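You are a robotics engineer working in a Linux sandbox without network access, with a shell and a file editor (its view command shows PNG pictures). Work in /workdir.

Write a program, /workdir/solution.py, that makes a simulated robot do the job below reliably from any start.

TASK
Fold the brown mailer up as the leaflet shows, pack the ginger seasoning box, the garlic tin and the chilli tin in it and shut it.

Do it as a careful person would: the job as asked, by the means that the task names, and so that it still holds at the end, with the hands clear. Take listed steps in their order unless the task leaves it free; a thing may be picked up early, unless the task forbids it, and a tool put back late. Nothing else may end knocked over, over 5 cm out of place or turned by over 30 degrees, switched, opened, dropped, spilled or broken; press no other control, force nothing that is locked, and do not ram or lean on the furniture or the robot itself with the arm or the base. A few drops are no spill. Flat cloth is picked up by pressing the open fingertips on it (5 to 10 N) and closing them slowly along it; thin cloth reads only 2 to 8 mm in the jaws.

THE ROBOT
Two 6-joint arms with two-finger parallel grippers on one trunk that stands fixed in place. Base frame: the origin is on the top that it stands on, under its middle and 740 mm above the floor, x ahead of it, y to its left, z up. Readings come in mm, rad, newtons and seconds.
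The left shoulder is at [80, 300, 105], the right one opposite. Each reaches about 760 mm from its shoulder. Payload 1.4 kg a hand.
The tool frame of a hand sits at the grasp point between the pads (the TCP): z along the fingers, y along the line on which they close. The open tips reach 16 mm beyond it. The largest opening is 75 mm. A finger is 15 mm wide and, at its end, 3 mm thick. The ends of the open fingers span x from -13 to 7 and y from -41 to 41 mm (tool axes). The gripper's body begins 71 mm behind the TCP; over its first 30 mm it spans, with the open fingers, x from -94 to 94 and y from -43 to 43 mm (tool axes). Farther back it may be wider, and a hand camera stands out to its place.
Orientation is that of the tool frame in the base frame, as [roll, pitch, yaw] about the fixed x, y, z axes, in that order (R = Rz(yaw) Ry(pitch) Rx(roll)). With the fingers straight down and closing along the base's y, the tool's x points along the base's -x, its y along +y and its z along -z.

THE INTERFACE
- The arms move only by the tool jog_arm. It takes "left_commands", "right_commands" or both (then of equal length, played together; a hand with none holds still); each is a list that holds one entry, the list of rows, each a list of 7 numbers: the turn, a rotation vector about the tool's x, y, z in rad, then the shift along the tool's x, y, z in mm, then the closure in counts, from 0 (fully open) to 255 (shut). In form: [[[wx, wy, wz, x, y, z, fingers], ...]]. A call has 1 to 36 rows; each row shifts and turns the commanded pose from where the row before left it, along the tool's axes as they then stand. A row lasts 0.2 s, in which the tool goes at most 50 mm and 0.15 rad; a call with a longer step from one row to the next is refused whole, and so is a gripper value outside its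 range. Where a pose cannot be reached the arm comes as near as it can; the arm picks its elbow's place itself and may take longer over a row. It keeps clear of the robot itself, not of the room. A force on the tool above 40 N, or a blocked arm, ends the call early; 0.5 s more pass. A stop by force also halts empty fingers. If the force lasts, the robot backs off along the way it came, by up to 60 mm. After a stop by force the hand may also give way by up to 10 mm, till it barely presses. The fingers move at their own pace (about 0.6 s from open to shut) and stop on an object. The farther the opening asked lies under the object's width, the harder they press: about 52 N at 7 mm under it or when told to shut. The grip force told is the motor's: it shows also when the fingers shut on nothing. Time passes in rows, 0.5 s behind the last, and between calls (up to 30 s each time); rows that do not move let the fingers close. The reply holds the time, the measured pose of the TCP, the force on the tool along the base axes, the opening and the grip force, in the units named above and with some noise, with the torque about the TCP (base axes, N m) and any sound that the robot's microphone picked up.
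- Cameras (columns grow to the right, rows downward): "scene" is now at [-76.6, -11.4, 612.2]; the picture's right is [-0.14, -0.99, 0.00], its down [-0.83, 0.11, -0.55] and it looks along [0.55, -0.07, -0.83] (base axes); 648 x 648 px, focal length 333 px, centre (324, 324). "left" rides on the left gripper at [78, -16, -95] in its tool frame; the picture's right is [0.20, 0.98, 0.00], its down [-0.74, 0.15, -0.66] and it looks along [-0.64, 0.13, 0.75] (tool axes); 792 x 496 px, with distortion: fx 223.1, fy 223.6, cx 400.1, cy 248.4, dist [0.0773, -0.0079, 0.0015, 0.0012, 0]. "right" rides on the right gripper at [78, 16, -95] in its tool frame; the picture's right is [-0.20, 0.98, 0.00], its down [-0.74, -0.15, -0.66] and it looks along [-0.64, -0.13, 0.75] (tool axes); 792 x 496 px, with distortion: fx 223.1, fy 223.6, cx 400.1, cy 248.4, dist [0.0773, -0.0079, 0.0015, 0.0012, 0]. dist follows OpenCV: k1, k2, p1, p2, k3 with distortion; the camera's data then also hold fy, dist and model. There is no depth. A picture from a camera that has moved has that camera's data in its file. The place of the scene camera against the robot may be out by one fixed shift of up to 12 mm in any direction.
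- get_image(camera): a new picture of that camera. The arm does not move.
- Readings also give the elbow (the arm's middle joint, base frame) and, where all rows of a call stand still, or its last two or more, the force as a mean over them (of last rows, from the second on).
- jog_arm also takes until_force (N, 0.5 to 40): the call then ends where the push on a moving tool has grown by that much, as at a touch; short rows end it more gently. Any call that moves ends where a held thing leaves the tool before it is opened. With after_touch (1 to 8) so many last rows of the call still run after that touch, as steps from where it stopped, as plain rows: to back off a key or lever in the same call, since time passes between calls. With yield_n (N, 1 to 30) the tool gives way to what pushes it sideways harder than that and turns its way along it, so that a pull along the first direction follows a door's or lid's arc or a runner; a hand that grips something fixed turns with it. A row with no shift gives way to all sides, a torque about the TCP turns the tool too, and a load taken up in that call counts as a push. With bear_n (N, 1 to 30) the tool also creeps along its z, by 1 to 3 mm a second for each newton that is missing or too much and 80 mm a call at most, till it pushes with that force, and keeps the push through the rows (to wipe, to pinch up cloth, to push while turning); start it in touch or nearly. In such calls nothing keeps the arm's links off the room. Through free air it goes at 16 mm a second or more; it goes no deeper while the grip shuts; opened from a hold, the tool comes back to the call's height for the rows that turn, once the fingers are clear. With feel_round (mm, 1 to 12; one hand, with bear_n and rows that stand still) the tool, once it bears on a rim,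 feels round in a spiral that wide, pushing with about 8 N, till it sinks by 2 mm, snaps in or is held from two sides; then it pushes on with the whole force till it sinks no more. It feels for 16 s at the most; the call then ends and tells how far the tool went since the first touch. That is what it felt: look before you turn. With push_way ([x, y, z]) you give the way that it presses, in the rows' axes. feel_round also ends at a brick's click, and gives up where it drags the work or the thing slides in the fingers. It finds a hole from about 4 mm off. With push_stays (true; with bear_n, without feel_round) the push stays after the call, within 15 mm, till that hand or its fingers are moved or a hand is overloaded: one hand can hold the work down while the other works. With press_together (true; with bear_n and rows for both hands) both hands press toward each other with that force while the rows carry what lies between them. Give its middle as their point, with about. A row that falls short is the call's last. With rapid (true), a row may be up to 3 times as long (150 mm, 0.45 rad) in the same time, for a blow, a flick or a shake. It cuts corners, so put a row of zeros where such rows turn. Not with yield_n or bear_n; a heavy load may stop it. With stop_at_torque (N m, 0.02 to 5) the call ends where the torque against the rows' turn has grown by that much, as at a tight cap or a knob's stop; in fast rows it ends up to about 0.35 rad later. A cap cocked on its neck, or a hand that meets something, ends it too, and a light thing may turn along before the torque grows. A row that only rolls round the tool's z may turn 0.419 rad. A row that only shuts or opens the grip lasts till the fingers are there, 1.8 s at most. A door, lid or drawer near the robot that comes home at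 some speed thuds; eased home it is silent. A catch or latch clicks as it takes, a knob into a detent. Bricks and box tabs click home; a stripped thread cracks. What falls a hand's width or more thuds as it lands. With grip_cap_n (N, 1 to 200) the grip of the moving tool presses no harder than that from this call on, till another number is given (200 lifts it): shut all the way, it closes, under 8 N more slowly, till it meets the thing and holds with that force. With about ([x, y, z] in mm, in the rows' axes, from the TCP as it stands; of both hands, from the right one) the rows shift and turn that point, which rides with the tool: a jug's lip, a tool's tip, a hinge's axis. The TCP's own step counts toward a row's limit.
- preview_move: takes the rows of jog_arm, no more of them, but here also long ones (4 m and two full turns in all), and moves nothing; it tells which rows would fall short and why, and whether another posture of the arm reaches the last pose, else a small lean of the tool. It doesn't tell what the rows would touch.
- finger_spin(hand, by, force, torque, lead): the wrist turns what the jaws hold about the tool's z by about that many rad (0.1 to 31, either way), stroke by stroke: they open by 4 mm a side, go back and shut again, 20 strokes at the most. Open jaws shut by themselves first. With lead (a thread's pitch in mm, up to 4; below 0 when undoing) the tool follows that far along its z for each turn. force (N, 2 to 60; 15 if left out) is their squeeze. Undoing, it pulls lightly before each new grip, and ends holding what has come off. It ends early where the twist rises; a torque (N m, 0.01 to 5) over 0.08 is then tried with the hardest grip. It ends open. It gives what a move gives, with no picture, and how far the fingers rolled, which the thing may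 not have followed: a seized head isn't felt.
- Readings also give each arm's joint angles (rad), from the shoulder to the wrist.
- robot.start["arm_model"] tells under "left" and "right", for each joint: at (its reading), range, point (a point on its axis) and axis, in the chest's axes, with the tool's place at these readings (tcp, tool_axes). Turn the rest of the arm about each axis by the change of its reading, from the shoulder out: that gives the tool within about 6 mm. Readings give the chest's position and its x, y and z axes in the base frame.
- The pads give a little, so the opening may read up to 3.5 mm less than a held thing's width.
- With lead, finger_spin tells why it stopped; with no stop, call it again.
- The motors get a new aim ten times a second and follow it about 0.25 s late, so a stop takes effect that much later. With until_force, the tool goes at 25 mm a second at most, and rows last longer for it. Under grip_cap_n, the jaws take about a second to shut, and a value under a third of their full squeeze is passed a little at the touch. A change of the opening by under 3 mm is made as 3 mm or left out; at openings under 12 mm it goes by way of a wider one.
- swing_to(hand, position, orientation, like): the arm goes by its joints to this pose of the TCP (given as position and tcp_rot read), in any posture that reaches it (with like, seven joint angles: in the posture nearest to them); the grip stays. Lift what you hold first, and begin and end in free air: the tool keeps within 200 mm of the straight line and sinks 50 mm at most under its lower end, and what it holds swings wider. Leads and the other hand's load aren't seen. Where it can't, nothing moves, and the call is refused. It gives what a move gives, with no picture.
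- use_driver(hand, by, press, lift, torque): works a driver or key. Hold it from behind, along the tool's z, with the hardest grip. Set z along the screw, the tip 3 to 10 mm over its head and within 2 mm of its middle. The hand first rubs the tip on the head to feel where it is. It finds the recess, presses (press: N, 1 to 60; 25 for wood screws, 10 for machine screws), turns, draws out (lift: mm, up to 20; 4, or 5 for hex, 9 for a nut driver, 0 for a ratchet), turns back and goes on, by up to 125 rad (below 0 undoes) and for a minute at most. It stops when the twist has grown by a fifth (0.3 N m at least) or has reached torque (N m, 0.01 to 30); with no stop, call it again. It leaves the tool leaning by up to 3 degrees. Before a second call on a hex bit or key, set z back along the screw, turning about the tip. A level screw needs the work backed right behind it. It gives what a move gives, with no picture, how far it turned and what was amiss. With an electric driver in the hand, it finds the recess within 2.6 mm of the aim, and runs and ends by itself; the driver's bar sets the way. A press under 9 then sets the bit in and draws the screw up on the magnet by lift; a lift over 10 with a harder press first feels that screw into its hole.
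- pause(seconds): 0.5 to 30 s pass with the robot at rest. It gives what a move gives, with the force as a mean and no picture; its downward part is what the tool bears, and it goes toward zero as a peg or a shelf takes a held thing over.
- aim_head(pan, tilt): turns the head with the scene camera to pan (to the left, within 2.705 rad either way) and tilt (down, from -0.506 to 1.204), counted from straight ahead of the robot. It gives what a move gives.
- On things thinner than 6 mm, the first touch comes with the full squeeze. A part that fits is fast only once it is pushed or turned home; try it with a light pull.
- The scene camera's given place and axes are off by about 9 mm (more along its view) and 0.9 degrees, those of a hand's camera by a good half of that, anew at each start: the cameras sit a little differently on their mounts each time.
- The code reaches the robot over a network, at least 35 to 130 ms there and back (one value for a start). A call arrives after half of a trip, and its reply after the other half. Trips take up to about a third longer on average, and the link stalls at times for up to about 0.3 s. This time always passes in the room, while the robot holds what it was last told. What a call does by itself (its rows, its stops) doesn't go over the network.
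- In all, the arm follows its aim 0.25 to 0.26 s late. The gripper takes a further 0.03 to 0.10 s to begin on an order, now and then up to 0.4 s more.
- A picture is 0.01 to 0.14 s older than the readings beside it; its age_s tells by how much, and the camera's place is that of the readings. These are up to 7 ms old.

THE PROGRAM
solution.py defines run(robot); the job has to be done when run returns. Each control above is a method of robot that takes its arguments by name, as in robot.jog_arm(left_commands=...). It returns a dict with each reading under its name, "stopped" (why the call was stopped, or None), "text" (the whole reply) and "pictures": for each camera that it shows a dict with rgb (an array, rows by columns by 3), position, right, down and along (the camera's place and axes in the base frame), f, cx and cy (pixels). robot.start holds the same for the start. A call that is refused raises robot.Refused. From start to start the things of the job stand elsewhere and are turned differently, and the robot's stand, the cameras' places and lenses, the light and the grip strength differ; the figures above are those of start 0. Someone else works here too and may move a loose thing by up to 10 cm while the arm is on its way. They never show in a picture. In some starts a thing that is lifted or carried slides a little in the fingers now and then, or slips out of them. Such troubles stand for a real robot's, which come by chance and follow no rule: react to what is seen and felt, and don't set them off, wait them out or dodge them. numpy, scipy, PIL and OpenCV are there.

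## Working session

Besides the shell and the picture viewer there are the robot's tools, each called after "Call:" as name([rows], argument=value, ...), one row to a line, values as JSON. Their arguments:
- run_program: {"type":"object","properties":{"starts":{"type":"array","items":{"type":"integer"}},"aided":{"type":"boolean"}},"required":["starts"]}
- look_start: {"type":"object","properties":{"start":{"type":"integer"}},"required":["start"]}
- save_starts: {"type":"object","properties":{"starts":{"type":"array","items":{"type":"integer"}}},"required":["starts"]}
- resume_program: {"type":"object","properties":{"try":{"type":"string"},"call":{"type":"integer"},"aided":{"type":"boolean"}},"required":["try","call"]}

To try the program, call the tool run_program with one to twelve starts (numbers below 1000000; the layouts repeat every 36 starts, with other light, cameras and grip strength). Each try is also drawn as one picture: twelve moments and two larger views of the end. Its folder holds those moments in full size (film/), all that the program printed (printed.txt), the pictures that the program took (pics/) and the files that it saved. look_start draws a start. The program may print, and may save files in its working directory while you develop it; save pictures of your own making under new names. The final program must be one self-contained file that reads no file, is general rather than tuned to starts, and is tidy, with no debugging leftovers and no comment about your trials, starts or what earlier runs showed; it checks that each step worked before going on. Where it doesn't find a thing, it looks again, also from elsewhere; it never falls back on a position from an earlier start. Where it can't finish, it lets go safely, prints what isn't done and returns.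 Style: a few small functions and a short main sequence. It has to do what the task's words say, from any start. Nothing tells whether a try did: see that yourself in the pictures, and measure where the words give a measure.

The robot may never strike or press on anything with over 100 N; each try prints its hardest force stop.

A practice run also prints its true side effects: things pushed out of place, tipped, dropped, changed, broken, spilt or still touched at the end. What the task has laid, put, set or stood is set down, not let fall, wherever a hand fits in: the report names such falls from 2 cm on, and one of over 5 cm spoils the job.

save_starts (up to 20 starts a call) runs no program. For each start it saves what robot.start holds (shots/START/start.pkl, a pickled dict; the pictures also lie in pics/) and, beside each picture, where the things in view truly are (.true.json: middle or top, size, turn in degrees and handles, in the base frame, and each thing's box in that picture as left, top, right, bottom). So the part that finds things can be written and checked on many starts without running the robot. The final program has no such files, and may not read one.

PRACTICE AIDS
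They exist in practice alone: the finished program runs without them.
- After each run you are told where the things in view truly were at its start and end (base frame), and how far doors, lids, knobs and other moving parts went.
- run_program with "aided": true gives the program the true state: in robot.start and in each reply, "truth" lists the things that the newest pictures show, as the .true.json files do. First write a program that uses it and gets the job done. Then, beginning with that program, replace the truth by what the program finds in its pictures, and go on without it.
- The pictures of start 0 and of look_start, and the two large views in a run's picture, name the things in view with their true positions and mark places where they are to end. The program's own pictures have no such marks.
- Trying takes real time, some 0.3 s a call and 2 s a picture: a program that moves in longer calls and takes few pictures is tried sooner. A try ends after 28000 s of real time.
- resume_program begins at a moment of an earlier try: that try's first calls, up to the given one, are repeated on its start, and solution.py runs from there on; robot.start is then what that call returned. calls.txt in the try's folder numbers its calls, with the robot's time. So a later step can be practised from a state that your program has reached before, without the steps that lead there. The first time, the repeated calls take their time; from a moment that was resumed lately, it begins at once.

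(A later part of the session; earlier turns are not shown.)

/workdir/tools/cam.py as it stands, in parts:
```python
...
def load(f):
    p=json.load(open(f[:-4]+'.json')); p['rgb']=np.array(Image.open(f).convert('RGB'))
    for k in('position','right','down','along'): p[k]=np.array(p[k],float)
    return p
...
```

View /workdir/out/a.png

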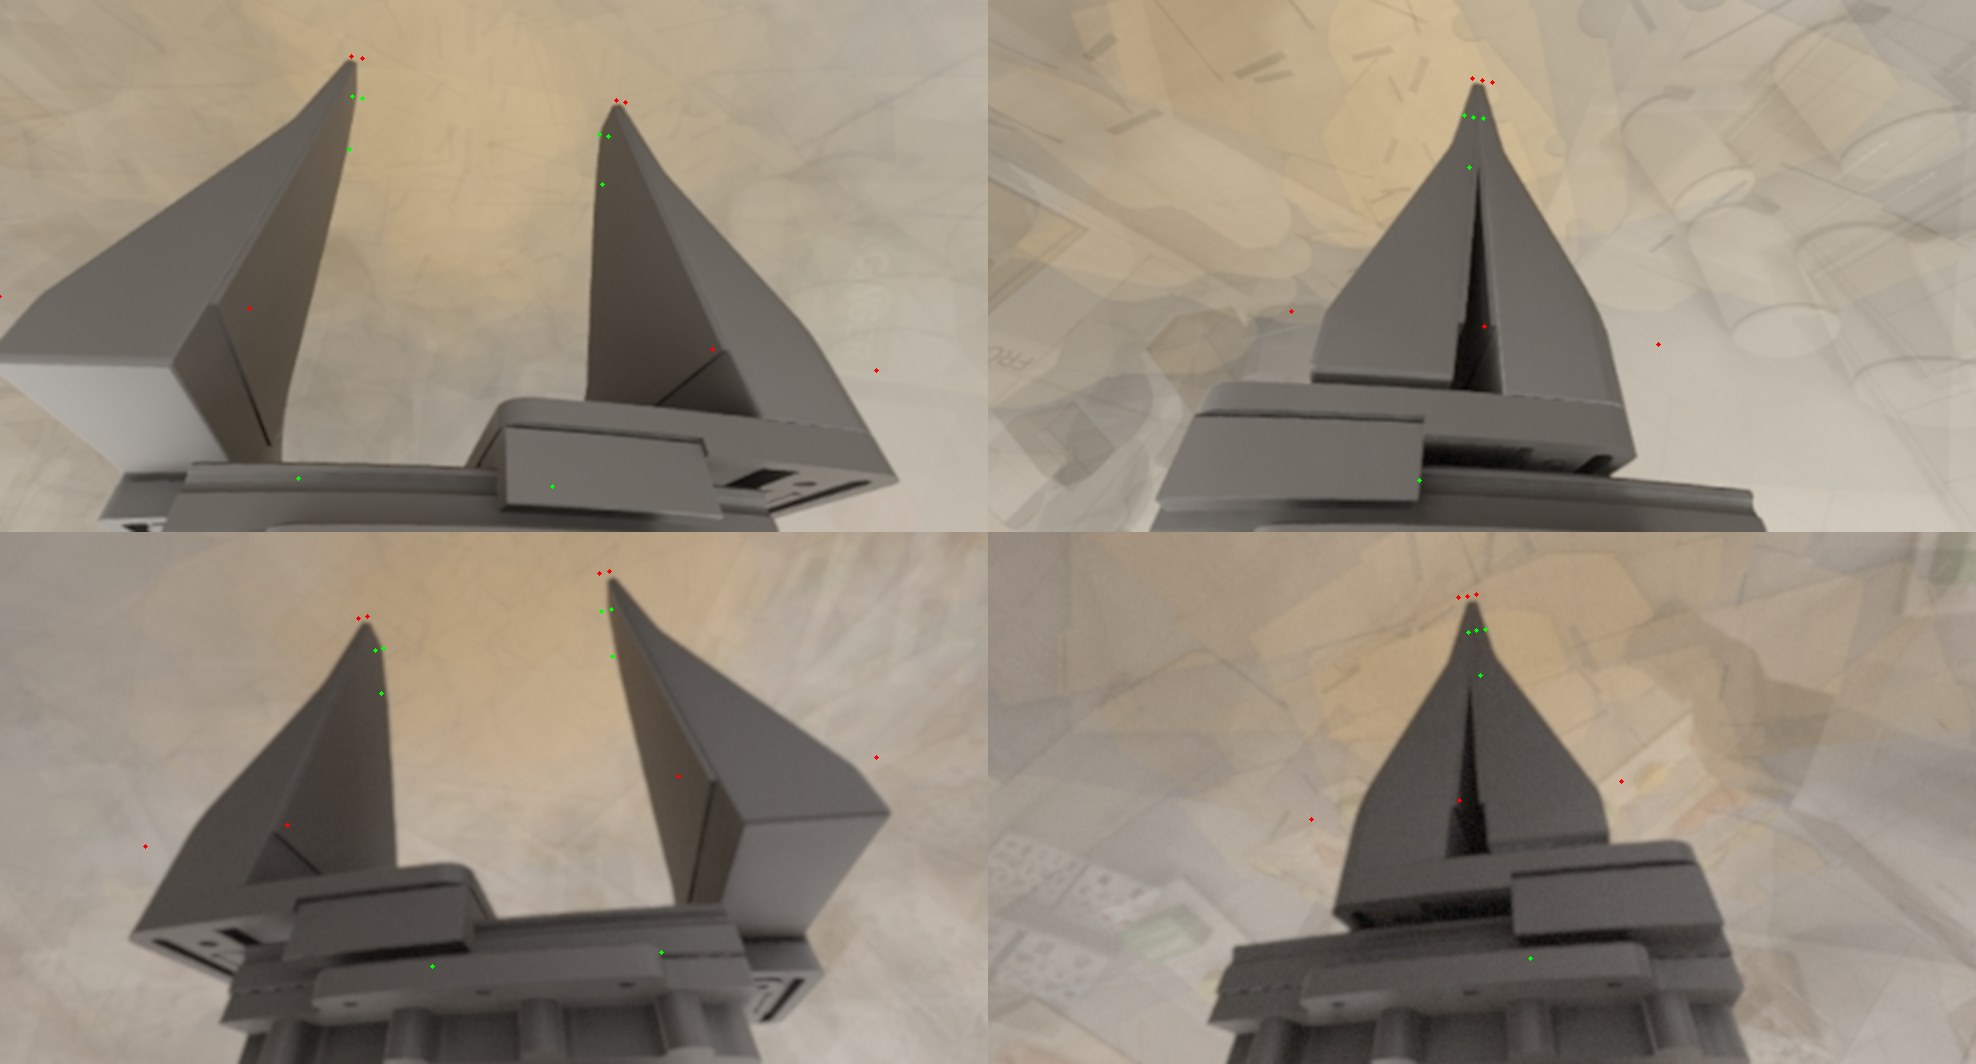

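```bash
cd /workdir; mkdir -p src; cat > src/a_geometry.py <<'E'
"""Folds a roll-end mailer from its flat blank, packs three goods in it and shuts it."""
import cv2
import numpy as np
from scipy.ndimage import map_coordinates
from scipy.spatial.transform import Rotation

# ---------------------------------------------------------------- geometry

X, Y, Z = np.eye(3)
HANDS = ('left', 'right')
SIDE = {'left': 1, 'right': -1}
OTHER = {'left': 'right', 'right': 'left'}


class Failed(Exception):
    """A step did not work and the job cannot go on."""


def vec(*a):
    return np.array(a, float)


def unit(v):
    return v / (np.linalg.norm(v, axis=-1, keepdims=True) + 1e-12)


def rot(v):
    return cv2.Rodrigues(np.asarray(v, float))[0]


def turn(axis, degrees):
    return rot(axis * np.radians(degrees))


def log(R):
    return Rotation.from_matrix(R).as_rotvec()


def heading(degrees):
    return turn(Z, degrees)[:, 0]


def frame(z, x):
    """Tool axes with the fingers along z and the camera side toward x."""
    z = unit(z)
    y = unit(np.cross(z, x))
    return np.column_stack([np.cross(y, z), y, z])


def solve(residuals, x, scales, robust=slice(None)):
    """Gauss-Newton steps; residuals beyond the scale of a step count for little."""
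    for scale in scales:
        r = residuals(x)
        J = np.stack([(residuals(x + d * 1e-3) - r) / 1e-3 for d in np.eye(len(x))], 1)
        w = np.ones(len(r))
        w[robust] = 1 / (1 + (r[robust] / scale) ** 2)
        x = x - np.linalg.solve(J.T @ (J * w[:, None]), J.T @ (w * r))
    return x


E
cat > src/b_arm.py <<'E'
# ---------------------------------------------------------------- the arms

Q_LOW = vec(-2.58, -1.535, 0.035, -1.535, 0.035, -2.059)
Q_HIGH = vec(3.01, 2.059, 3.054, 1.535, 3.106, 2.059)
WRIST = vec(-44, 0, -166.3)
UPPER, FORE, FORE_BEND, LINK = 264.0, np.hypot(245, 60), np.arctan2(60, 245), 74.0
FRICTION = np.radians([0.12, 0.2, 0.15, 0.45, 0.55, 0.55])
# Expected size of an arm's errors: joint zeros (deg), tool place at the start (mm), camera mount (mm, deg).
ARM_ERROR = vec(0.8, 0.8, 0.8, 4, 4, 4, 2.5, 2.5, 2.5, 4, 4, 4, 0.6, 0.6, 0.6)


def base_of(hand):
    return vec(60, 300 * SIDE[hand], 105)


def ik(hand, p, R):
    """Joint angles for a tool pose, and the least room to a limit (rad; below 0: out of reach)."""
    w = p + R @ WRIST - base_of(hand)
    yaw = np.arctan2(w[1], w[0])
    out, across = vec(np.cos(yaw), np.sin(yaw), 0), vec(-np.sin(yaw), np.cos(yaw), 0)
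    z = R[:, 2]
    pitch = np.arctan2(-z[2], z @ out)
    link = out * np.cos(pitch) - Z * np.sin(pitch)
    a, b = (w - LINK * link) @ out - 20, (w - LINK * link)[2]
    r = np.hypot(a, b)
    bend = np.arccos(np.clip((r * r - UPPER ** 2 - FORE ** 2) / (2 * UPPER * FORE), -1, 1))
    q2 = np.arctan2(a, b) - np.arctan2(FORE * np.sin(bend), UPPER + FORE * np.cos(bend))
    q3 = bend + FORE_BEND
    q4 = (pitch - q2 - q3 + 1.5 * np.pi) % (2 * np.pi) - np.pi
    x0 = np.cross(across, link)
    roll = np.arctan2(R[:, 0] @ np.cross(z, x0), R[:, 0] @ x0)
    s = -SIDE[hand]
    q = vec(s * yaw, q2, q3, q4, np.pi / 2 - s * np.arcsin(np.clip(z @ across, -1, 1)), s * roll)
    return q, min((q - Q_LOW).min(), (Q_HIGH - q).min(), (UPPER + FORE - r) / 50)


def fk(hand, q):
    """Tool pose for joint angles, and the places of shoulder, elbow and the two wrist joints."""
    s = -SIDE[hand]
    R = rot(Z * s * q[0])
    shoulder = base_of(hand) + R @ X * 20
    R = R @ rot(Y * q[1])
    elbow = shoulder + R @ Z * UPPER
    R = R @ rot(Y * (q[2] - np.pi / 2))
    pitch = elbow + R @ vec(245, 0, 60)
    R = R @ rot(Y * q[3])
    wrist = pitch + R @ X * LINK
    R = R @ rot(-Z * s * (q[4] - np.pi / 2)) @ rot(X * s * q[5]) @ rot(Y * np.pi / 2)
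    return wrist - R @ WRIST, R, (shoulder, elbow, pitch, wrist)


class Arm:
    """One arm: its readings, what it was last told, and how its true pose differs from the readings."""

    def __init__(self, hand, start):
        self.hand = hand
        self.read(start)
        self.first = self.q
        self.set_error(np.zeros(15))
        self.forget_aim()
        self.opening = 75.0 if self.gap > 73 else self.gap
        picture = start['pictures'][hand]
        p, R = self.told
        self.mount = (R.T @ (vec(*picture['position']) - p),
                      np.array([picture[k] for k in ('right', 'down', 'along')]) @ R)

    def read(self, reply):
        self.q = np.array(reply[self.hand + '_joint angles'])[[0, 1, 3, 4, 5, 6]]
        self.gap = reply[self.hand + '_finger_gap']
        self.force = vec(*reply[self.hand + '_wrist_force'])
        self.reading = (vec(*reply[self.hand + '_position']),
                        Rotation.from_euler('xyz', reply[self.hand + '_tcp_rot']).as_matrix())
        self.q = ik(self.hand, *self.reading)[0]

    def set_error(self, error):
        self.error = error
        self.zero = np.radians(error[:6])
        self.shift = (fk(self.hand, self.first)[0] - fk(self.hand, self.first + self.zero)[0]
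                      + error[6:9] - 2.5 * Z)

    def forget_aim(self):
        self.told, self.aim, self.lead = self.reading, self.q, np.zeros(6)

    def pose(self, q=None):
        p, R, _ = fk(self.hand, (self.q if q is None else q) + self.zero)
        return p + self.shift, R

    def joints(self, p, R):
        q = ik(self.hand, p - self.shift, R)[0] - self.zero
        return q, min((q - Q_LOW).min(), (Q_HIGH - q).min(), ik(self.hand, p - self.shift, R)[1] + 0.1)

    def camera_in_tool(self):
        return self.mount[0] + self.error[9:12], self.mount[1] @ rot(np.radians(self.error[12:]))

    def camera(self, q=None):
        """Place of the hand camera and its axes (rows: right, down, along)."""
        (p, R), (place, axes) = self.pose(q), self.camera_in_tool()
        return p + R @ place, axes @ R.T

    def row(self, q, opening):
        """The jog row to the joint angles q, led by the friction of each joint."""
        self.lead = np.clip(self.lead + 4 * (q - self.aim), -np.maximum(FRICTION, -self.lead),
                            np.maximum(FRICTION, self.lead))
        (p0, R0), (p, R, _) = self.told, fk(self.hand, q + self.lead)
        self.told, self.aim, self.opening = (p, R), q, opening
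        counts = int(round(np.clip(255 * (1 - opening / 75), 0, 255)))
        return [*map(float, log(R0.T @ R)), *map(float, R0.T @ (p - p0)), counts]

    def balls(self):
        """Spheres (middle, radius) that hold the arm down to the gripper's body."""
        shoulder, elbow, pitch, wrist = fk(self.hand, self.q)[2]
        p, R = self.pose()
        chain = [shoulder * vec(1, 1, 0), shoulder, elbow, pitch, wrist, p + R @ vec(-44, 0, -75)]
        return [(a + (b - a) * s, 48) for a, b in zip(chain, chain[1:]) for s in np.linspace(0, 1, 9)]


E
cat > src/c_box.py <<'E'
# ---------------------------------------------------------------- the mailer
# Flat coordinates in mm: u toward the front wall, v along it, origin in the middle of the base.

CARD = 3.0


def mirrored(half):
    return half + [(u, -v) for u, v in half[::-1]]


def make_panels():
    """Each panel as (parent, point on its crease, way from the crease to its free edge, outline)."""
    panels = {
        'base': (None, (0, 0), (1, 0), mirrored([(56.5, 98.3), (-56.5, 98.3)])),
        'front': ('base', (56.5, 0), (1, 0),
                  mirrored([(110, 3), (113, 8), (120, 10), (120, 96.3), (56.5, 96.3)])),
        'back': ('base', (-56.5, 0), (-1, 0), mirrored([(-56.5, 96.3), (-119.5, 96.3)])),
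        'lid': ('back', (-119.5, 0), (-1, 0), mirrored([(-119.5, 87.4), (-230, 87.4)])),
        'tuck': ('lid', (-230, 0), (-1, 0), mirrored([(-230, 82.7), (-264, 82.7), (-280, 78), (-287, 63)])),
    }
    ear = [(59.6, 95), (118, 95), (116.3, 123), (102, 148.2), (62.5, 148.2), (59.6, 146)]
    wing = [(-122.7, 87.4), (-128.5, 106), (-136, 116), (-152.4, 130.8), (-170, 141.7), (-204.6, 141.7),
            (-224, 87.4)]
    edge = [(51, 230.4), (41.7, 230.4), (39.7, 233.1), (19.9, 233.1), (17.9, 230.4)]
    for s, name in ((1, '+'), (-1, '-')):
        parts = {
            'front ear': ('front', 95, ear),
            'back ear': ('back', 95, [(-u, v) for u, v in ear]),
            'outer': ('base', 98.3, [(58.1, 98.3), (58.1, 161.3), (-58.1, 161.3), (-58.1, 98.3)]),
            'top': ('outer' + name, 161.3, [(54.2, 161.3), (54.2, 168.2), (-54.2, 168.2), (-54.2, 161.3)]),
            'inner': ('top' + name, 168.2,
                      [(54.2, 168.2)] + edge + [(-u, v) for u, v in edge[::-1]] + [(-54.2, 168.2)]),
            'wing': ('lid', 87.4, wing)}
        for part, (parent, crease, outline) in parts.items():
            panels[part + name] = (parent, (0, s * crease), (0, s), [(u, s * v) for u, v in outline])
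    return {name: (parent, vec(*point, CARD / 2), vec(*way, 0), np.array(outline, float))
            for name, (parent, point, way, outline) in panels.items()}


PANELS = make_panels()
NAMES = list(PANELS)
SLOTS = [np.array([(u - 11.8, v - 2.6), (u + 11.8, v - 2.6), (u + 11.8, v + 2.6), (u - 11.8, v + 2.6)])
         for u in (-29.9, 29.9) for v in (-92.4, 92.4)]


def panel_map():
    """The index of the panel at each mm of the flat blank, from (-300, -250) on; -1 where there is none."""
    labels = np.full((450, 500), -1, np.int32)
    for label, outline in [*enumerate(p[3] for p in PANELS.values()), *((-1, slot) for slot in SLOTS)]:
        cv2.fillPoly(labels, [np.int32((outline[:, ::-1] + (250, 300)) * 16)], label, shift=4)
    return labels


def edge_points():
    """Points along all edges: place, tangent, outward normal, panel, and whether the edge is a crease."""
    rows = []
    for index, outline, hole in [*((i, p[3], 1) for i, p in enumerate(PANELS.values())),
                                 *((0, slot, -1) for slot in SLOTS)]:
        _, point, way, _ = PANELS[NAMES[index]]
        ahead = np.roll(outline, -1, 0)
        sense = hole * np.sign(np.sum(outline[:, 0] * ahead[:, 1] - outline[:, 1] * ahead[:, 0]))
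        for a, b in zip(outline, ahead):
            length = np.linalg.norm(b - a)
            t = (b - a) / max(length, 1e-6)
            n = sense * vec(t[1], -t[0])
            count = int(length / (5 if hole > 0 else 3))
            for s in (np.arange(count) + 0.5) / max(count, 1):
                p = a + (b - a) * s
                crease = index > 0 and abs((p - point[:2]) @ way[:2]) < 0.1
                child = hole > 0 and any(parent == NAMES[index] and abs((p - q[:2]) @ w[:2]) < 2
                                         for parent, q, w, _ in PANELS.values())
                if not child:
                    rows.append([*p, CARD / 2, *t, 0, *n, 0, index, crease])
    rows = np.array(rows)
    return rows[:, :3], rows[:, 3:6], rows[:, 6:9], rows[:, 9].astype(int), rows[:, 10] > 0


LABELS = panel_map()
EDGE_PLACE, EDGE_TANGENT, EDGE_NORMAL, EDGE_PANEL, EDGE_CREASE = edge_points()


class Box:
    """The mailer's state: x, y, heading of its front and the angle of each crease (mm, degrees)."""

    def __init__(self, x, y, front):
        self.state = np.r_[x, y, front, np.zeros(len(NAMES) - 1)]

    def __getitem__(self, name):
        return self.state[2 + NAMES.index(name)]

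    def __setitem__(self, name, angle):
        self.state[2 + NAMES.index(name)] = angle

    @property
    def middle(self):
        return vec(*self.state[:2], 0)

    @property
    def axes(self):
        return turn(Z, self.state[2])

    def at(self, u, v, z):
        return self.middle + self.axes @ vec(u, v, z)

    def way(self, u, v, z):
        return self.axes @ unit(vec(u, v, z))


def panel_poses(state):
    """Rotation and shift of each panel from flat coordinates into the base frame."""
    Rs, ts = [turn(Z, state[2])], [vec(*state[:2], 0)]
    for (parent, point, way, _), angle in zip(list(PANELS.values())[1:], state[3:]):
        i, R = NAMES.index(parent), turn(vec(way[1], -way[0], 0), angle)
        Rs.append(Rs[i] @ R)
        ts.append(ts[i] + Rs[i] @ (point - R @ point))
    return np.array(Rs), np.array(ts)


def card_along(poses, origin, points, skip):
    """For rays from origin through points, the share of the way at which they first meet card."""
    Rs, ts = poses
    o = np.einsum('pji,pj->pi', Rs, origin - ts)
    d = np.einsum('pji,nj->npi', Rs, points - origin)
    s = (CARD / 2 - o[:, 2]) / np.where(abs(d[..., 2]) < 1e-9, 1e-9, d[..., 2])
    cell = np.clip(o[:, :2] + d[..., :2] * s[..., None] + (300.5, 250.5), 0, (449, 499)).astype(int)
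    index = np.arange(len(Rs))
    hit = (LABELS[cell[..., 0], cell[..., 1]] == index) & (s > 0) & (index != skip[:, None])
    return np.where(hit, s, np.inf).min(1)


E
cat > src/d_view.py <<'E'
# ---------------------------------------------------------------- seeing

FINGER = np.array([(8, -1, 18), (8, 5, 18), (-15, -1, 10), (9, 1, -70), (9, 28, -70), (9, 27, -50),
                   (-70, 1, -55), (-70, 27, -55)], float)
BODY = np.array([(x, y, z) for x in (-90, 8) for y in (-50, 50) for z in (-110, -60)], float)
MAST = [(Z * z, 65 if z < 60 else 35) for z in range(0, 400, 25)]


class View:
    """A picture with its camera's pose, and a mask of what the robot itself hides in it."""

    def __init__(self, picture, place, axes, arms=()):
        self.rgb, self.place, self.axes = picture['rgb'], place, axes
        self.f = vec(picture['f'], picture.get('fy', picture['f']))
        self.centre = vec(picture['cx'], picture['cy'])
        self.lens = picture.get('dist', np.zeros(5))
        smooth = cv2.GaussianBlur(self.rgb.astype(np.float32), (0, 0), 0.7)
        self.light = np.log(smooth.sum(2) + 30)
        brown = smooth[..., 0] - smooth[..., 2]
        self.brown = brown / max(np.percentile(brown, 95), 25)
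        self.hidden = np.zeros(self.rgb.shape[:2], np.uint8)
        self.hide(MAST + [ball for arm in arms for ball in arm.balls()], arms)

    def project(self, points, place=None, axes=None):
        local = (points - (self.place if place is None else place)) @ (self.axes if axes is None else axes).T
        x, y = (local[..., i] / np.maximum(local[..., 2], 1e-3) for i in (0, 1))
        k1, k2, p1, p2, _ = self.lens
        r2 = np.minimum(x * x + y * y, 5.0)
        k = 1 + k1 * r2 + k2 * r2 * r2
        return np.stack([x * k + 2 * p1 * x * y + p2 * (r2 + 2 * x * x),
                         y * k + p1 * (r2 + 2 * y * y) + 2 * p2 * x * y], -1).clip(-9, 9) * self.f + self.centre

    def hide(self, balls, arms):
        shapes = [middle + radius * unit(np.array([(x, y, z) for x in (-1, 0, 1) for y in (-1, 0, 1)
                                                   for z in (-1, 0, 1)], float))
                  for middle, radius in balls if np.linalg.norm(middle - self.place) > 150]
        for arm in arms:
            p, R = arm.pose()
            shapes += [p + part @ R.T for part in
                       (BODY, *((FINGER + Y * arm.gap / 2) * (1, s, 1) for s in (1, -1)))]
        for corners in shapes:
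            if ((corners - self.place) @ self.axes[2]).min() > 5:
                cv2.fillConvexPoly(self.hidden, cv2.convexHull(np.int32(self.project(corners))), 1)
        self.hidden = cv2.dilate(self.hidden, np.ones((7, 7)))

    def shows(self, points, pixels):
        inside = ((pixels > 3) & (pixels < vec(*self.hidden.shape[::-1]) - 4)).all(-1)
        return (inside & ((points - self.place) @ self.axes[2] > 20)
                & (self.sample(self.hidden, pixels, 0) == 0))

    @staticmethod
    def sample(image, pixels, order=1):
        return map_coordinates(image, [pixels[..., 1], pixels[..., 0]], order=order, mode='nearest')


def outline(view, state, chosen=slice(None)):
    """The box's visible edges in a view: panel, flat place, pixel, outward normal, and card behind or not."""
    poses = Rs, ts = panel_poses(state)
    panel, crease = EDGE_PANEL[chosen], EDGE_CREASE[chosen]
    R = Rs[panel]
    place, tangent, normal = (np.einsum('nij,nj->ni', R, a[chosen])
                              for a in (EDGE_PLACE, EDGE_TANGENT, EDGE_NORMAL))
    place += ts[panel]
    sight = unit(view.place - place)
    facing, side = (sight * R[:, :, 2]).sum(1), (sight * normal).sum(1)
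    flat = EDGE_PLACE[chosen] - Z * (CARD / 2 * np.sign(facing * side))[:, None]
    edge = np.einsum('nij,nj->ni', R, flat) + ts[panel]
    across = unit(np.cross(tangent, sight))
    across *= np.sign((across * normal).sum(1, keepdims=True) + 1e-9)
    pixel = view.project(edge)
    along = unit(view.project(edge + 0.5 * tangent) - pixel)[:, ::-1] * (1, -1)
    along *= np.sign(((view.project(edge + 0.5 * across) - pixel) * along).sum(1, keepdims=True) + 1e-9)
    distance = np.linalg.norm(view.place - place, axis=1)
    beyond = card_along(poses, view.place, edge + 2.5 * across, panel)
    seen = (view.shows(edge, pixel) & ((card_along(poses, view.place, edge - across, panel) - 1) * distance > -4)
            & (abs(beyond - 1) * distance > 6) & (abs((tangent * sight).sum(1)) < 0.95)
            & (~crease | (state[2 + panel] > 30)))
    return panel[seen], flat[seen], pixel[seen], along[seen], np.isfinite(beyond)[seen]


def edge_strength(view, pixel, normal, on_card, reach):
    """How much the picture looks like an edge of the card at each step along the normals."""
    steps = np.arange(-reach - 1, reach + 1.01, 0.5)
    at = pixel[:, None] + steps[:, None] * normal[:, None]
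    brown, light = view.sample(view.brown, at), view.sample(view.light, at)
    strength = np.where(on_card[:, None], 2 * abs(light[:, :-4] - light[:, 4:]), brown[:, :-4] - brown[:, 4:])
    return steps[2:-2], strength * (view.sample(view.hidden, at[:, 2:-2], 0) == 0)


def match_edges(view, state, reach):
    """Visible edge points with the pixel at which the picture shows them, and how many were looked for."""
    panel, flat, pixel, normal, on_card = outline(view, state)
    steps, strength = edge_strength(view, pixel, normal, on_card, reach)
    best = np.clip((strength * np.exp(-0.8 * (steps / reach) ** 2)).argmax(1), 1, len(steps) - 2)
    a, b, c = (strength[np.arange(len(best)), best + k] for k in (-1, 0, 1))
    offset = steps[best] + 0.5 * np.clip(0.5 * (a - c) / (a - 2 * b + c - 1e-6), -1, 1)
    found = b > 0.12
    return panel[found], flat[found], (pixel + offset[:, None] * normal)[found], normal[found], len(found)


def fit(views, state, spread, camera_spread, reaches):
    """Fits the box's state and each camera's pose to the edges in the views.

    The spreads tell how far each may be off. Gives the state and the share of edge points that match."""
    free = np.flatnonzero(spread)
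    poses = [(view.place, view.axes) for view in views]
    scale = np.r_[spread[free], np.tile(np.repeat(camera_spread, 3), len(views))]
    x, start = np.zeros(len(scale)), state.copy()

    def unpack(x):
        now = start.copy()
        now[free] += x[:len(free)]
        return now, [(place + d[:3], axes @ rot(np.radians(d[3:])))
                     for (place, axes), d in zip(poses, x[len(free):].reshape(-1, 6))]

    def residuals(x):
        now, cameras = unpack(x)
        Rs, ts = panel_poses(now)
        return np.concatenate([x / scale] + [
            0.5 * ((view.project(np.einsum('nij,nj->ni', Rs[panel], flat) + ts[panel], *camera) - pixel)
                   * normal).sum(1)
            for view, camera, (panel, flat, pixel, normal, _) in zip(views, cameras, matches)])

    for reach in reaches:
        matches = [match_edges(view, state, reach) for view in views]
        x = solve(residuals, x, (reach / 4, max(reach / 12, 0.3)), slice(len(x), None))
        state, cameras = unpack(x)
        for view, camera in zip(views, cameras):
            view.place, view.axes = camera
    good = np.sum(abs(residuals(x)[len(x):]) < 0.6)
    return state, good / max(sum(m[4] for m in matches), 1), good


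E
cat > tools/build.py <<'E'
import glob
open('/workdir/lib.py','w').write(''.join(open(f).read() for f in sorted(glob.glob('/workdir/src/*.py'))))
E
python3 tools/build.py; cat > cal/t1.py <<'E'
import sys,pickle,time; sys.path.insert(0,'/workdir')
from lib import *
from PIL import Image
def draw(view,state,k=1):
    im=(view.rgb*(1-.35*view.hidden[...,None])).astype(np.uint8); im=cv2.resize(im,None,fx=k,fy=k,interpolation=cv2.INTER_CUBIC)
    _,_,px,_,oc=outline(view,state)
    for p,o in zip(px,oc): cv2.circle(im,tuple(np.int32(((p+.5)*k-.5)*16).tolist()),14,(0,80,255) if o else (255,0,0),-1,cv2.LINE_AA,4)
    return im
if __name__=='__main__':
  ims=[];tips=[]
  MT=pickle.load(open('mounts.pkl','rb'))
  for s in(21,23,59,0):
    d=pickle.load(open(f'/workdir/runs/013_start{s}/cal.pkl','rb')); st=pickle.load(open(f'/workdir/shots/{s%36}/start.pkl','rb')); b=d['truth']['brown mailer']
    box=Box(*b['centre'][:2],b['yaw']-90); A={h:Arm(h,st) for h in HANDS}; o=''; t=time.time()
    for i,x in enumerate(d['D']):
        if i%2: continue
        a=A[x['hand']]; a.q=ik(a.hand,*x['pose'])[0]; a.gap=x['gap']; v=View(x['pic'],*a.camera(),[a])
        _,sh,n=fit([v],box.state,np.zeros(19),(20,5),(30,25,15,15,8,4,2.5)); o+=f' {sh*100:.0f}'
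        if i in(2,40) and s in(21,59): ims.append(draw(v,box.state))
    print(s,o,round((time.time()-t)/26,2))
  Image.fromarray(np.vstack([np.hstack(ims[:2]),np.hstack(ims[2:])])).save('/workdir/out/a.png')
E
cd cal; python3 t1.py
```

```text
21  98 97 80 90 98 97 96 100 82 96 89 94 96 97 99 85 99 88 97 88 99 82 88 100 92 90 0.12
23  94 95 100 90 99 99 88 99 100 95 100 86 99 84 82 90 89 93 73 79 94 92 87 81 88 93 0.13
59  97 96 98 99 92 98 96 93 88 96 99 93 99 77 98 22 94 89 91 96 91 30 90 81 81 95 0.13
0  84 95 82 93 92 92 89 89 82 94 82 87 94 94 90 99 99 93 92 99 99 89 96 90 96 98 0.14
```

```bash
cd /workdir && ls && wc -l src/*.py
```

```text
__pycache__
cal
core.py
dev.py
lib.py
lib0.py
out
pics
runs
shots
solution.py
src
start0
tools
   60 src/a_geometry.py
  116 src/b_arm.py
  130 src/c_box.py
  133 src/d_view.py
  439 total
```

```bash
cd /workdir && cat src/a_geometry.py src/b_arm.py
```

```text
"""Folds a roll-end mailer from its flat blank, packs three goods in it and shuts it."""
import cv2
import numpy as np
from scipy.ndimage import map_coordinates
from scipy.spatial.transform import Rotation

# ---------------------------------------------------------------- geometry

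X, Y, Z = np.eye(3)
HANDS = ('left', 'right')
SIDE = {'left': 1, 'right': -1}
OTHER = {'left': 'right', 'right': 'left'}


class Failed(Exception):
    """A step did not work and the job cannot go on."""


def vec(*a):
    return np.array(a, float)


def unit(v):
    return v / (np.linalg.norm(v, axis=-1, keepdims=True) + 1e-12)


def rot(v):
    return cv2.Rodrigues(np.asarray(v, float))[0]


def turn(axis, degrees):
    return rot(axis * np.radians(degrees))


def log(R):
    return Rotation.from_matrix(R).as_rotvec()


def heading(degrees):
    return turn(Z, degrees)[:, 0]


def frame(z, x):
    """Tool axes with the fingers along z and the camera side toward x."""
    z = unit(z)
    y = unit(np.cross(z, x))
    return np.column_stack([np.cross(y, z), y, z])


def solve(residuals, x, scales, robust=slice(None)):
    """Gauss-Newton steps; residuals beyond the scale of a step count for little."""
    for scale in scales:
        r = residuals(x)
        J = np.stack([(residuals(x + d * 1e-3) - r) / 1e-3 for d in np.eye(len(x))], 1)
        w = np.ones(len(r))
        w[robust] = 1 / (1 + (r[robust] / scale) ** 2)
        x = x - np.linalg.solve(J.T @ (J * w[:, None]), J.T @ (w * r))
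    return x


# ---------------------------------------------------------------- the arms

Q_LOW = vec(-2.58, -1.535, 0.035, -1.535, 0.035, -2.059)
Q_HIGH = vec(3.01, 2.059, 3.054, 1.535, 3.106, 2.059)
WRIST = vec(-44, 0, -166.3)
UPPER, FORE, FORE_BEND, LINK = 264.0, np.hypot(245, 60), np.arctan2(60, 245), 74.0
FRICTION = np.radians([0.12, 0.2, 0.15, 0.45, 0.55, 0.55])
# Expected size of an arm's errors: joint zeros (deg), tool place at the start (mm), camera mount (mm, deg).
ARM_ERROR = vec(0.8, 0.8, 0.8, 4, 4, 4, 2.5, 2.5, 2.5, 4, 4, 4, 0.6, 0.6, 0.6)


def base_of(hand):
    return vec(60, 300 * SIDE[hand], 105)


def ik(hand, p, R):
    """Joint angles for a tool pose, and the least room to a limit (rad; below 0: out of reach)."""
    w = p + R @ WRIST - base_of(hand)
    yaw = np.arctan2(w[1], w[0])
    out, across = vec(np.cos(yaw), np.sin(yaw), 0), vec(-np.sin(yaw), np.cos(yaw), 0)
    z = R[:, 2]
    pitch = np.arctan2(-z[2], z @ out)
    link = out * np.cos(pitch) - Z * np.sin(pitch)
    a, b = (w - LINK * link) @ out - 20, (w - LINK * link)[2]
    r = np.hypot(a, b)
    bend = np.arccos(np.clip((r * r - UPPER ** 2 - FORE ** 2) / (2 * UPPER * FORE), -1, 1))
    q2 = np.arctan2(a, b) - np.arctan2(FORE * np.sin(bend), UPPER + FORE * np.cos(bend))
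    q3 = bend + FORE_BEND
    q4 = (pitch - q2 - q3 + 1.5 * np.pi) % (2 * np.pi) - np.pi
    x0 = np.cross(across, link)
    roll = np.arctan2(R[:, 0] @ np.cross(z, x0), R[:, 0] @ x0)
    s = -SIDE[hand]
    q = vec(s * yaw, q2, q3, q4, np.pi / 2 - s * np.arcsin(np.clip(z @ across, -1, 1)), s * roll)
    return q, min((q - Q_LOW).min(), (Q_HIGH - q).min(), (UPPER + FORE - r) / 50)


def fk(hand, q):
    """Tool pose for joint angles, and the places of shoulder, elbow and the two wrist joints."""
    s = -SIDE[hand]
    R = rot(Z * s * q[0])
    shoulder = base_of(hand) + R @ X * 20
    R = R @ rot(Y * q[1])
    elbow = shoulder + R @ Z * UPPER
    R = R @ rot(Y * (q[2] - np.pi / 2))
    pitch = elbow + R @ vec(245, 0, 60)
    R = R @ rot(Y * q[3])
    wrist = pitch + R @ X * LINK
    R = R @ rot(-Z * s * (q[4] - np.pi / 2)) @ rot(X * s * q[5]) @ rot(Y * np.pi / 2)
    return wrist - R @ WRIST, R, (shoulder, elbow, pitch, wrist)


class Arm:
    """One arm: its readings, what it was last told, and how its true pose differs from the readings."""

    def __init__(self, hand, start):
        self.hand = hand
        self.read(start)
        self.first = self.q
        self.set_error(np.zeros(15))
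        self.forget_aim()
        self.opening = 75.0 if self.gap > 73 else self.gap
        picture = start['pictures'][hand]
        p, R = self.told
        self.mount = (R.T @ (vec(*picture['position']) - p),
                      np.array([picture[k] for k in ('right', 'down', 'along')]) @ R)

    def read(self, reply):
        self.q = np.array(reply[self.hand + '_joint angles'])[[0, 1, 3, 4, 5, 6]]
        self.gap = reply[self.hand + '_finger_gap']
        self.force = vec(*reply[self.hand + '_wrist_force'])
        self.reading = (vec(*reply[self.hand + '_position']),
                        Rotation.from_euler('xyz', reply[self.hand + '_tcp_rot']).as_matrix())
        self.q = ik(self.hand, *self.reading)[0]

    def set_error(self, error):
        self.error = error
        self.zero = np.radians(error[:6])
        self.shift = (fk(self.hand, self.first)[0] - fk(self.hand, self.first + self.zero)[0]
                      + error[6:9] - 2.5 * Z)

    def forget_aim(self):
        self.told, self.aim, self.lead = self.reading, self.q, np.zeros(6)

    def pose(self, q=None):
        p, R, _ = fk(self.hand, (self.q if q is None else q) + self.zero)
        return p + self.shift, R

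    def joints(self, p, R):
        q = ik(self.hand, p - self.shift, R)[0] - self.zero
        return q, min((q - Q_LOW).min(), (Q_HIGH - q).min(), ik(self.hand, p - self.shift, R)[1] + 0.1)

    def camera_in_tool(self):
        return self.mount[0] + self.error[9:12], self.mount[1] @ rot(np.radians(self.error[12:]))

    def camera(self, q=None):
        """Place of the hand camera and its axes (rows: right, down, along)."""
        (p, R), (place, axes) = self.pose(q), self.camera_in_tool()
        return p + R @ place, axes @ R.T

    def row(self, q, opening):
        """The jog row to the joint angles q, led by the friction of each joint."""
        self.lead = np.clip(self.lead + 4 * (q - self.aim), -np.maximum(FRICTION, -self.lead),
                            np.maximum(FRICTION, self.lead))
        (p0, R0), (p, R, _) = self.told, fk(self.hand, q + self.lead)
        self.told, self.aim, self.opening = (p, R), q, opening
        counts = int(round(np.clip(255 * (1 - opening / 75), 0, 255)))
        return [*map(float, log(R0.T @ R)), *map(float, R0.T @ (p - p0)), counts]

    def balls(self):
        """Spheres (middle, radius) that hold the arm down to the gripper's body."""
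        shoulder, elbow, pitch, wrist = fk(self.hand, self.q)[2]
        p, R = self.pose()
        chain = [shoulder * vec(1, 1, 0), shoulder, elbow, pitch, wrist, p + R @ vec(-44, 0, -75)]
        return [(a + (b - a) * s, 48) for a, b in zip(chain, chain[1:]) for s in np.linspace(0, 1, 9)]
```

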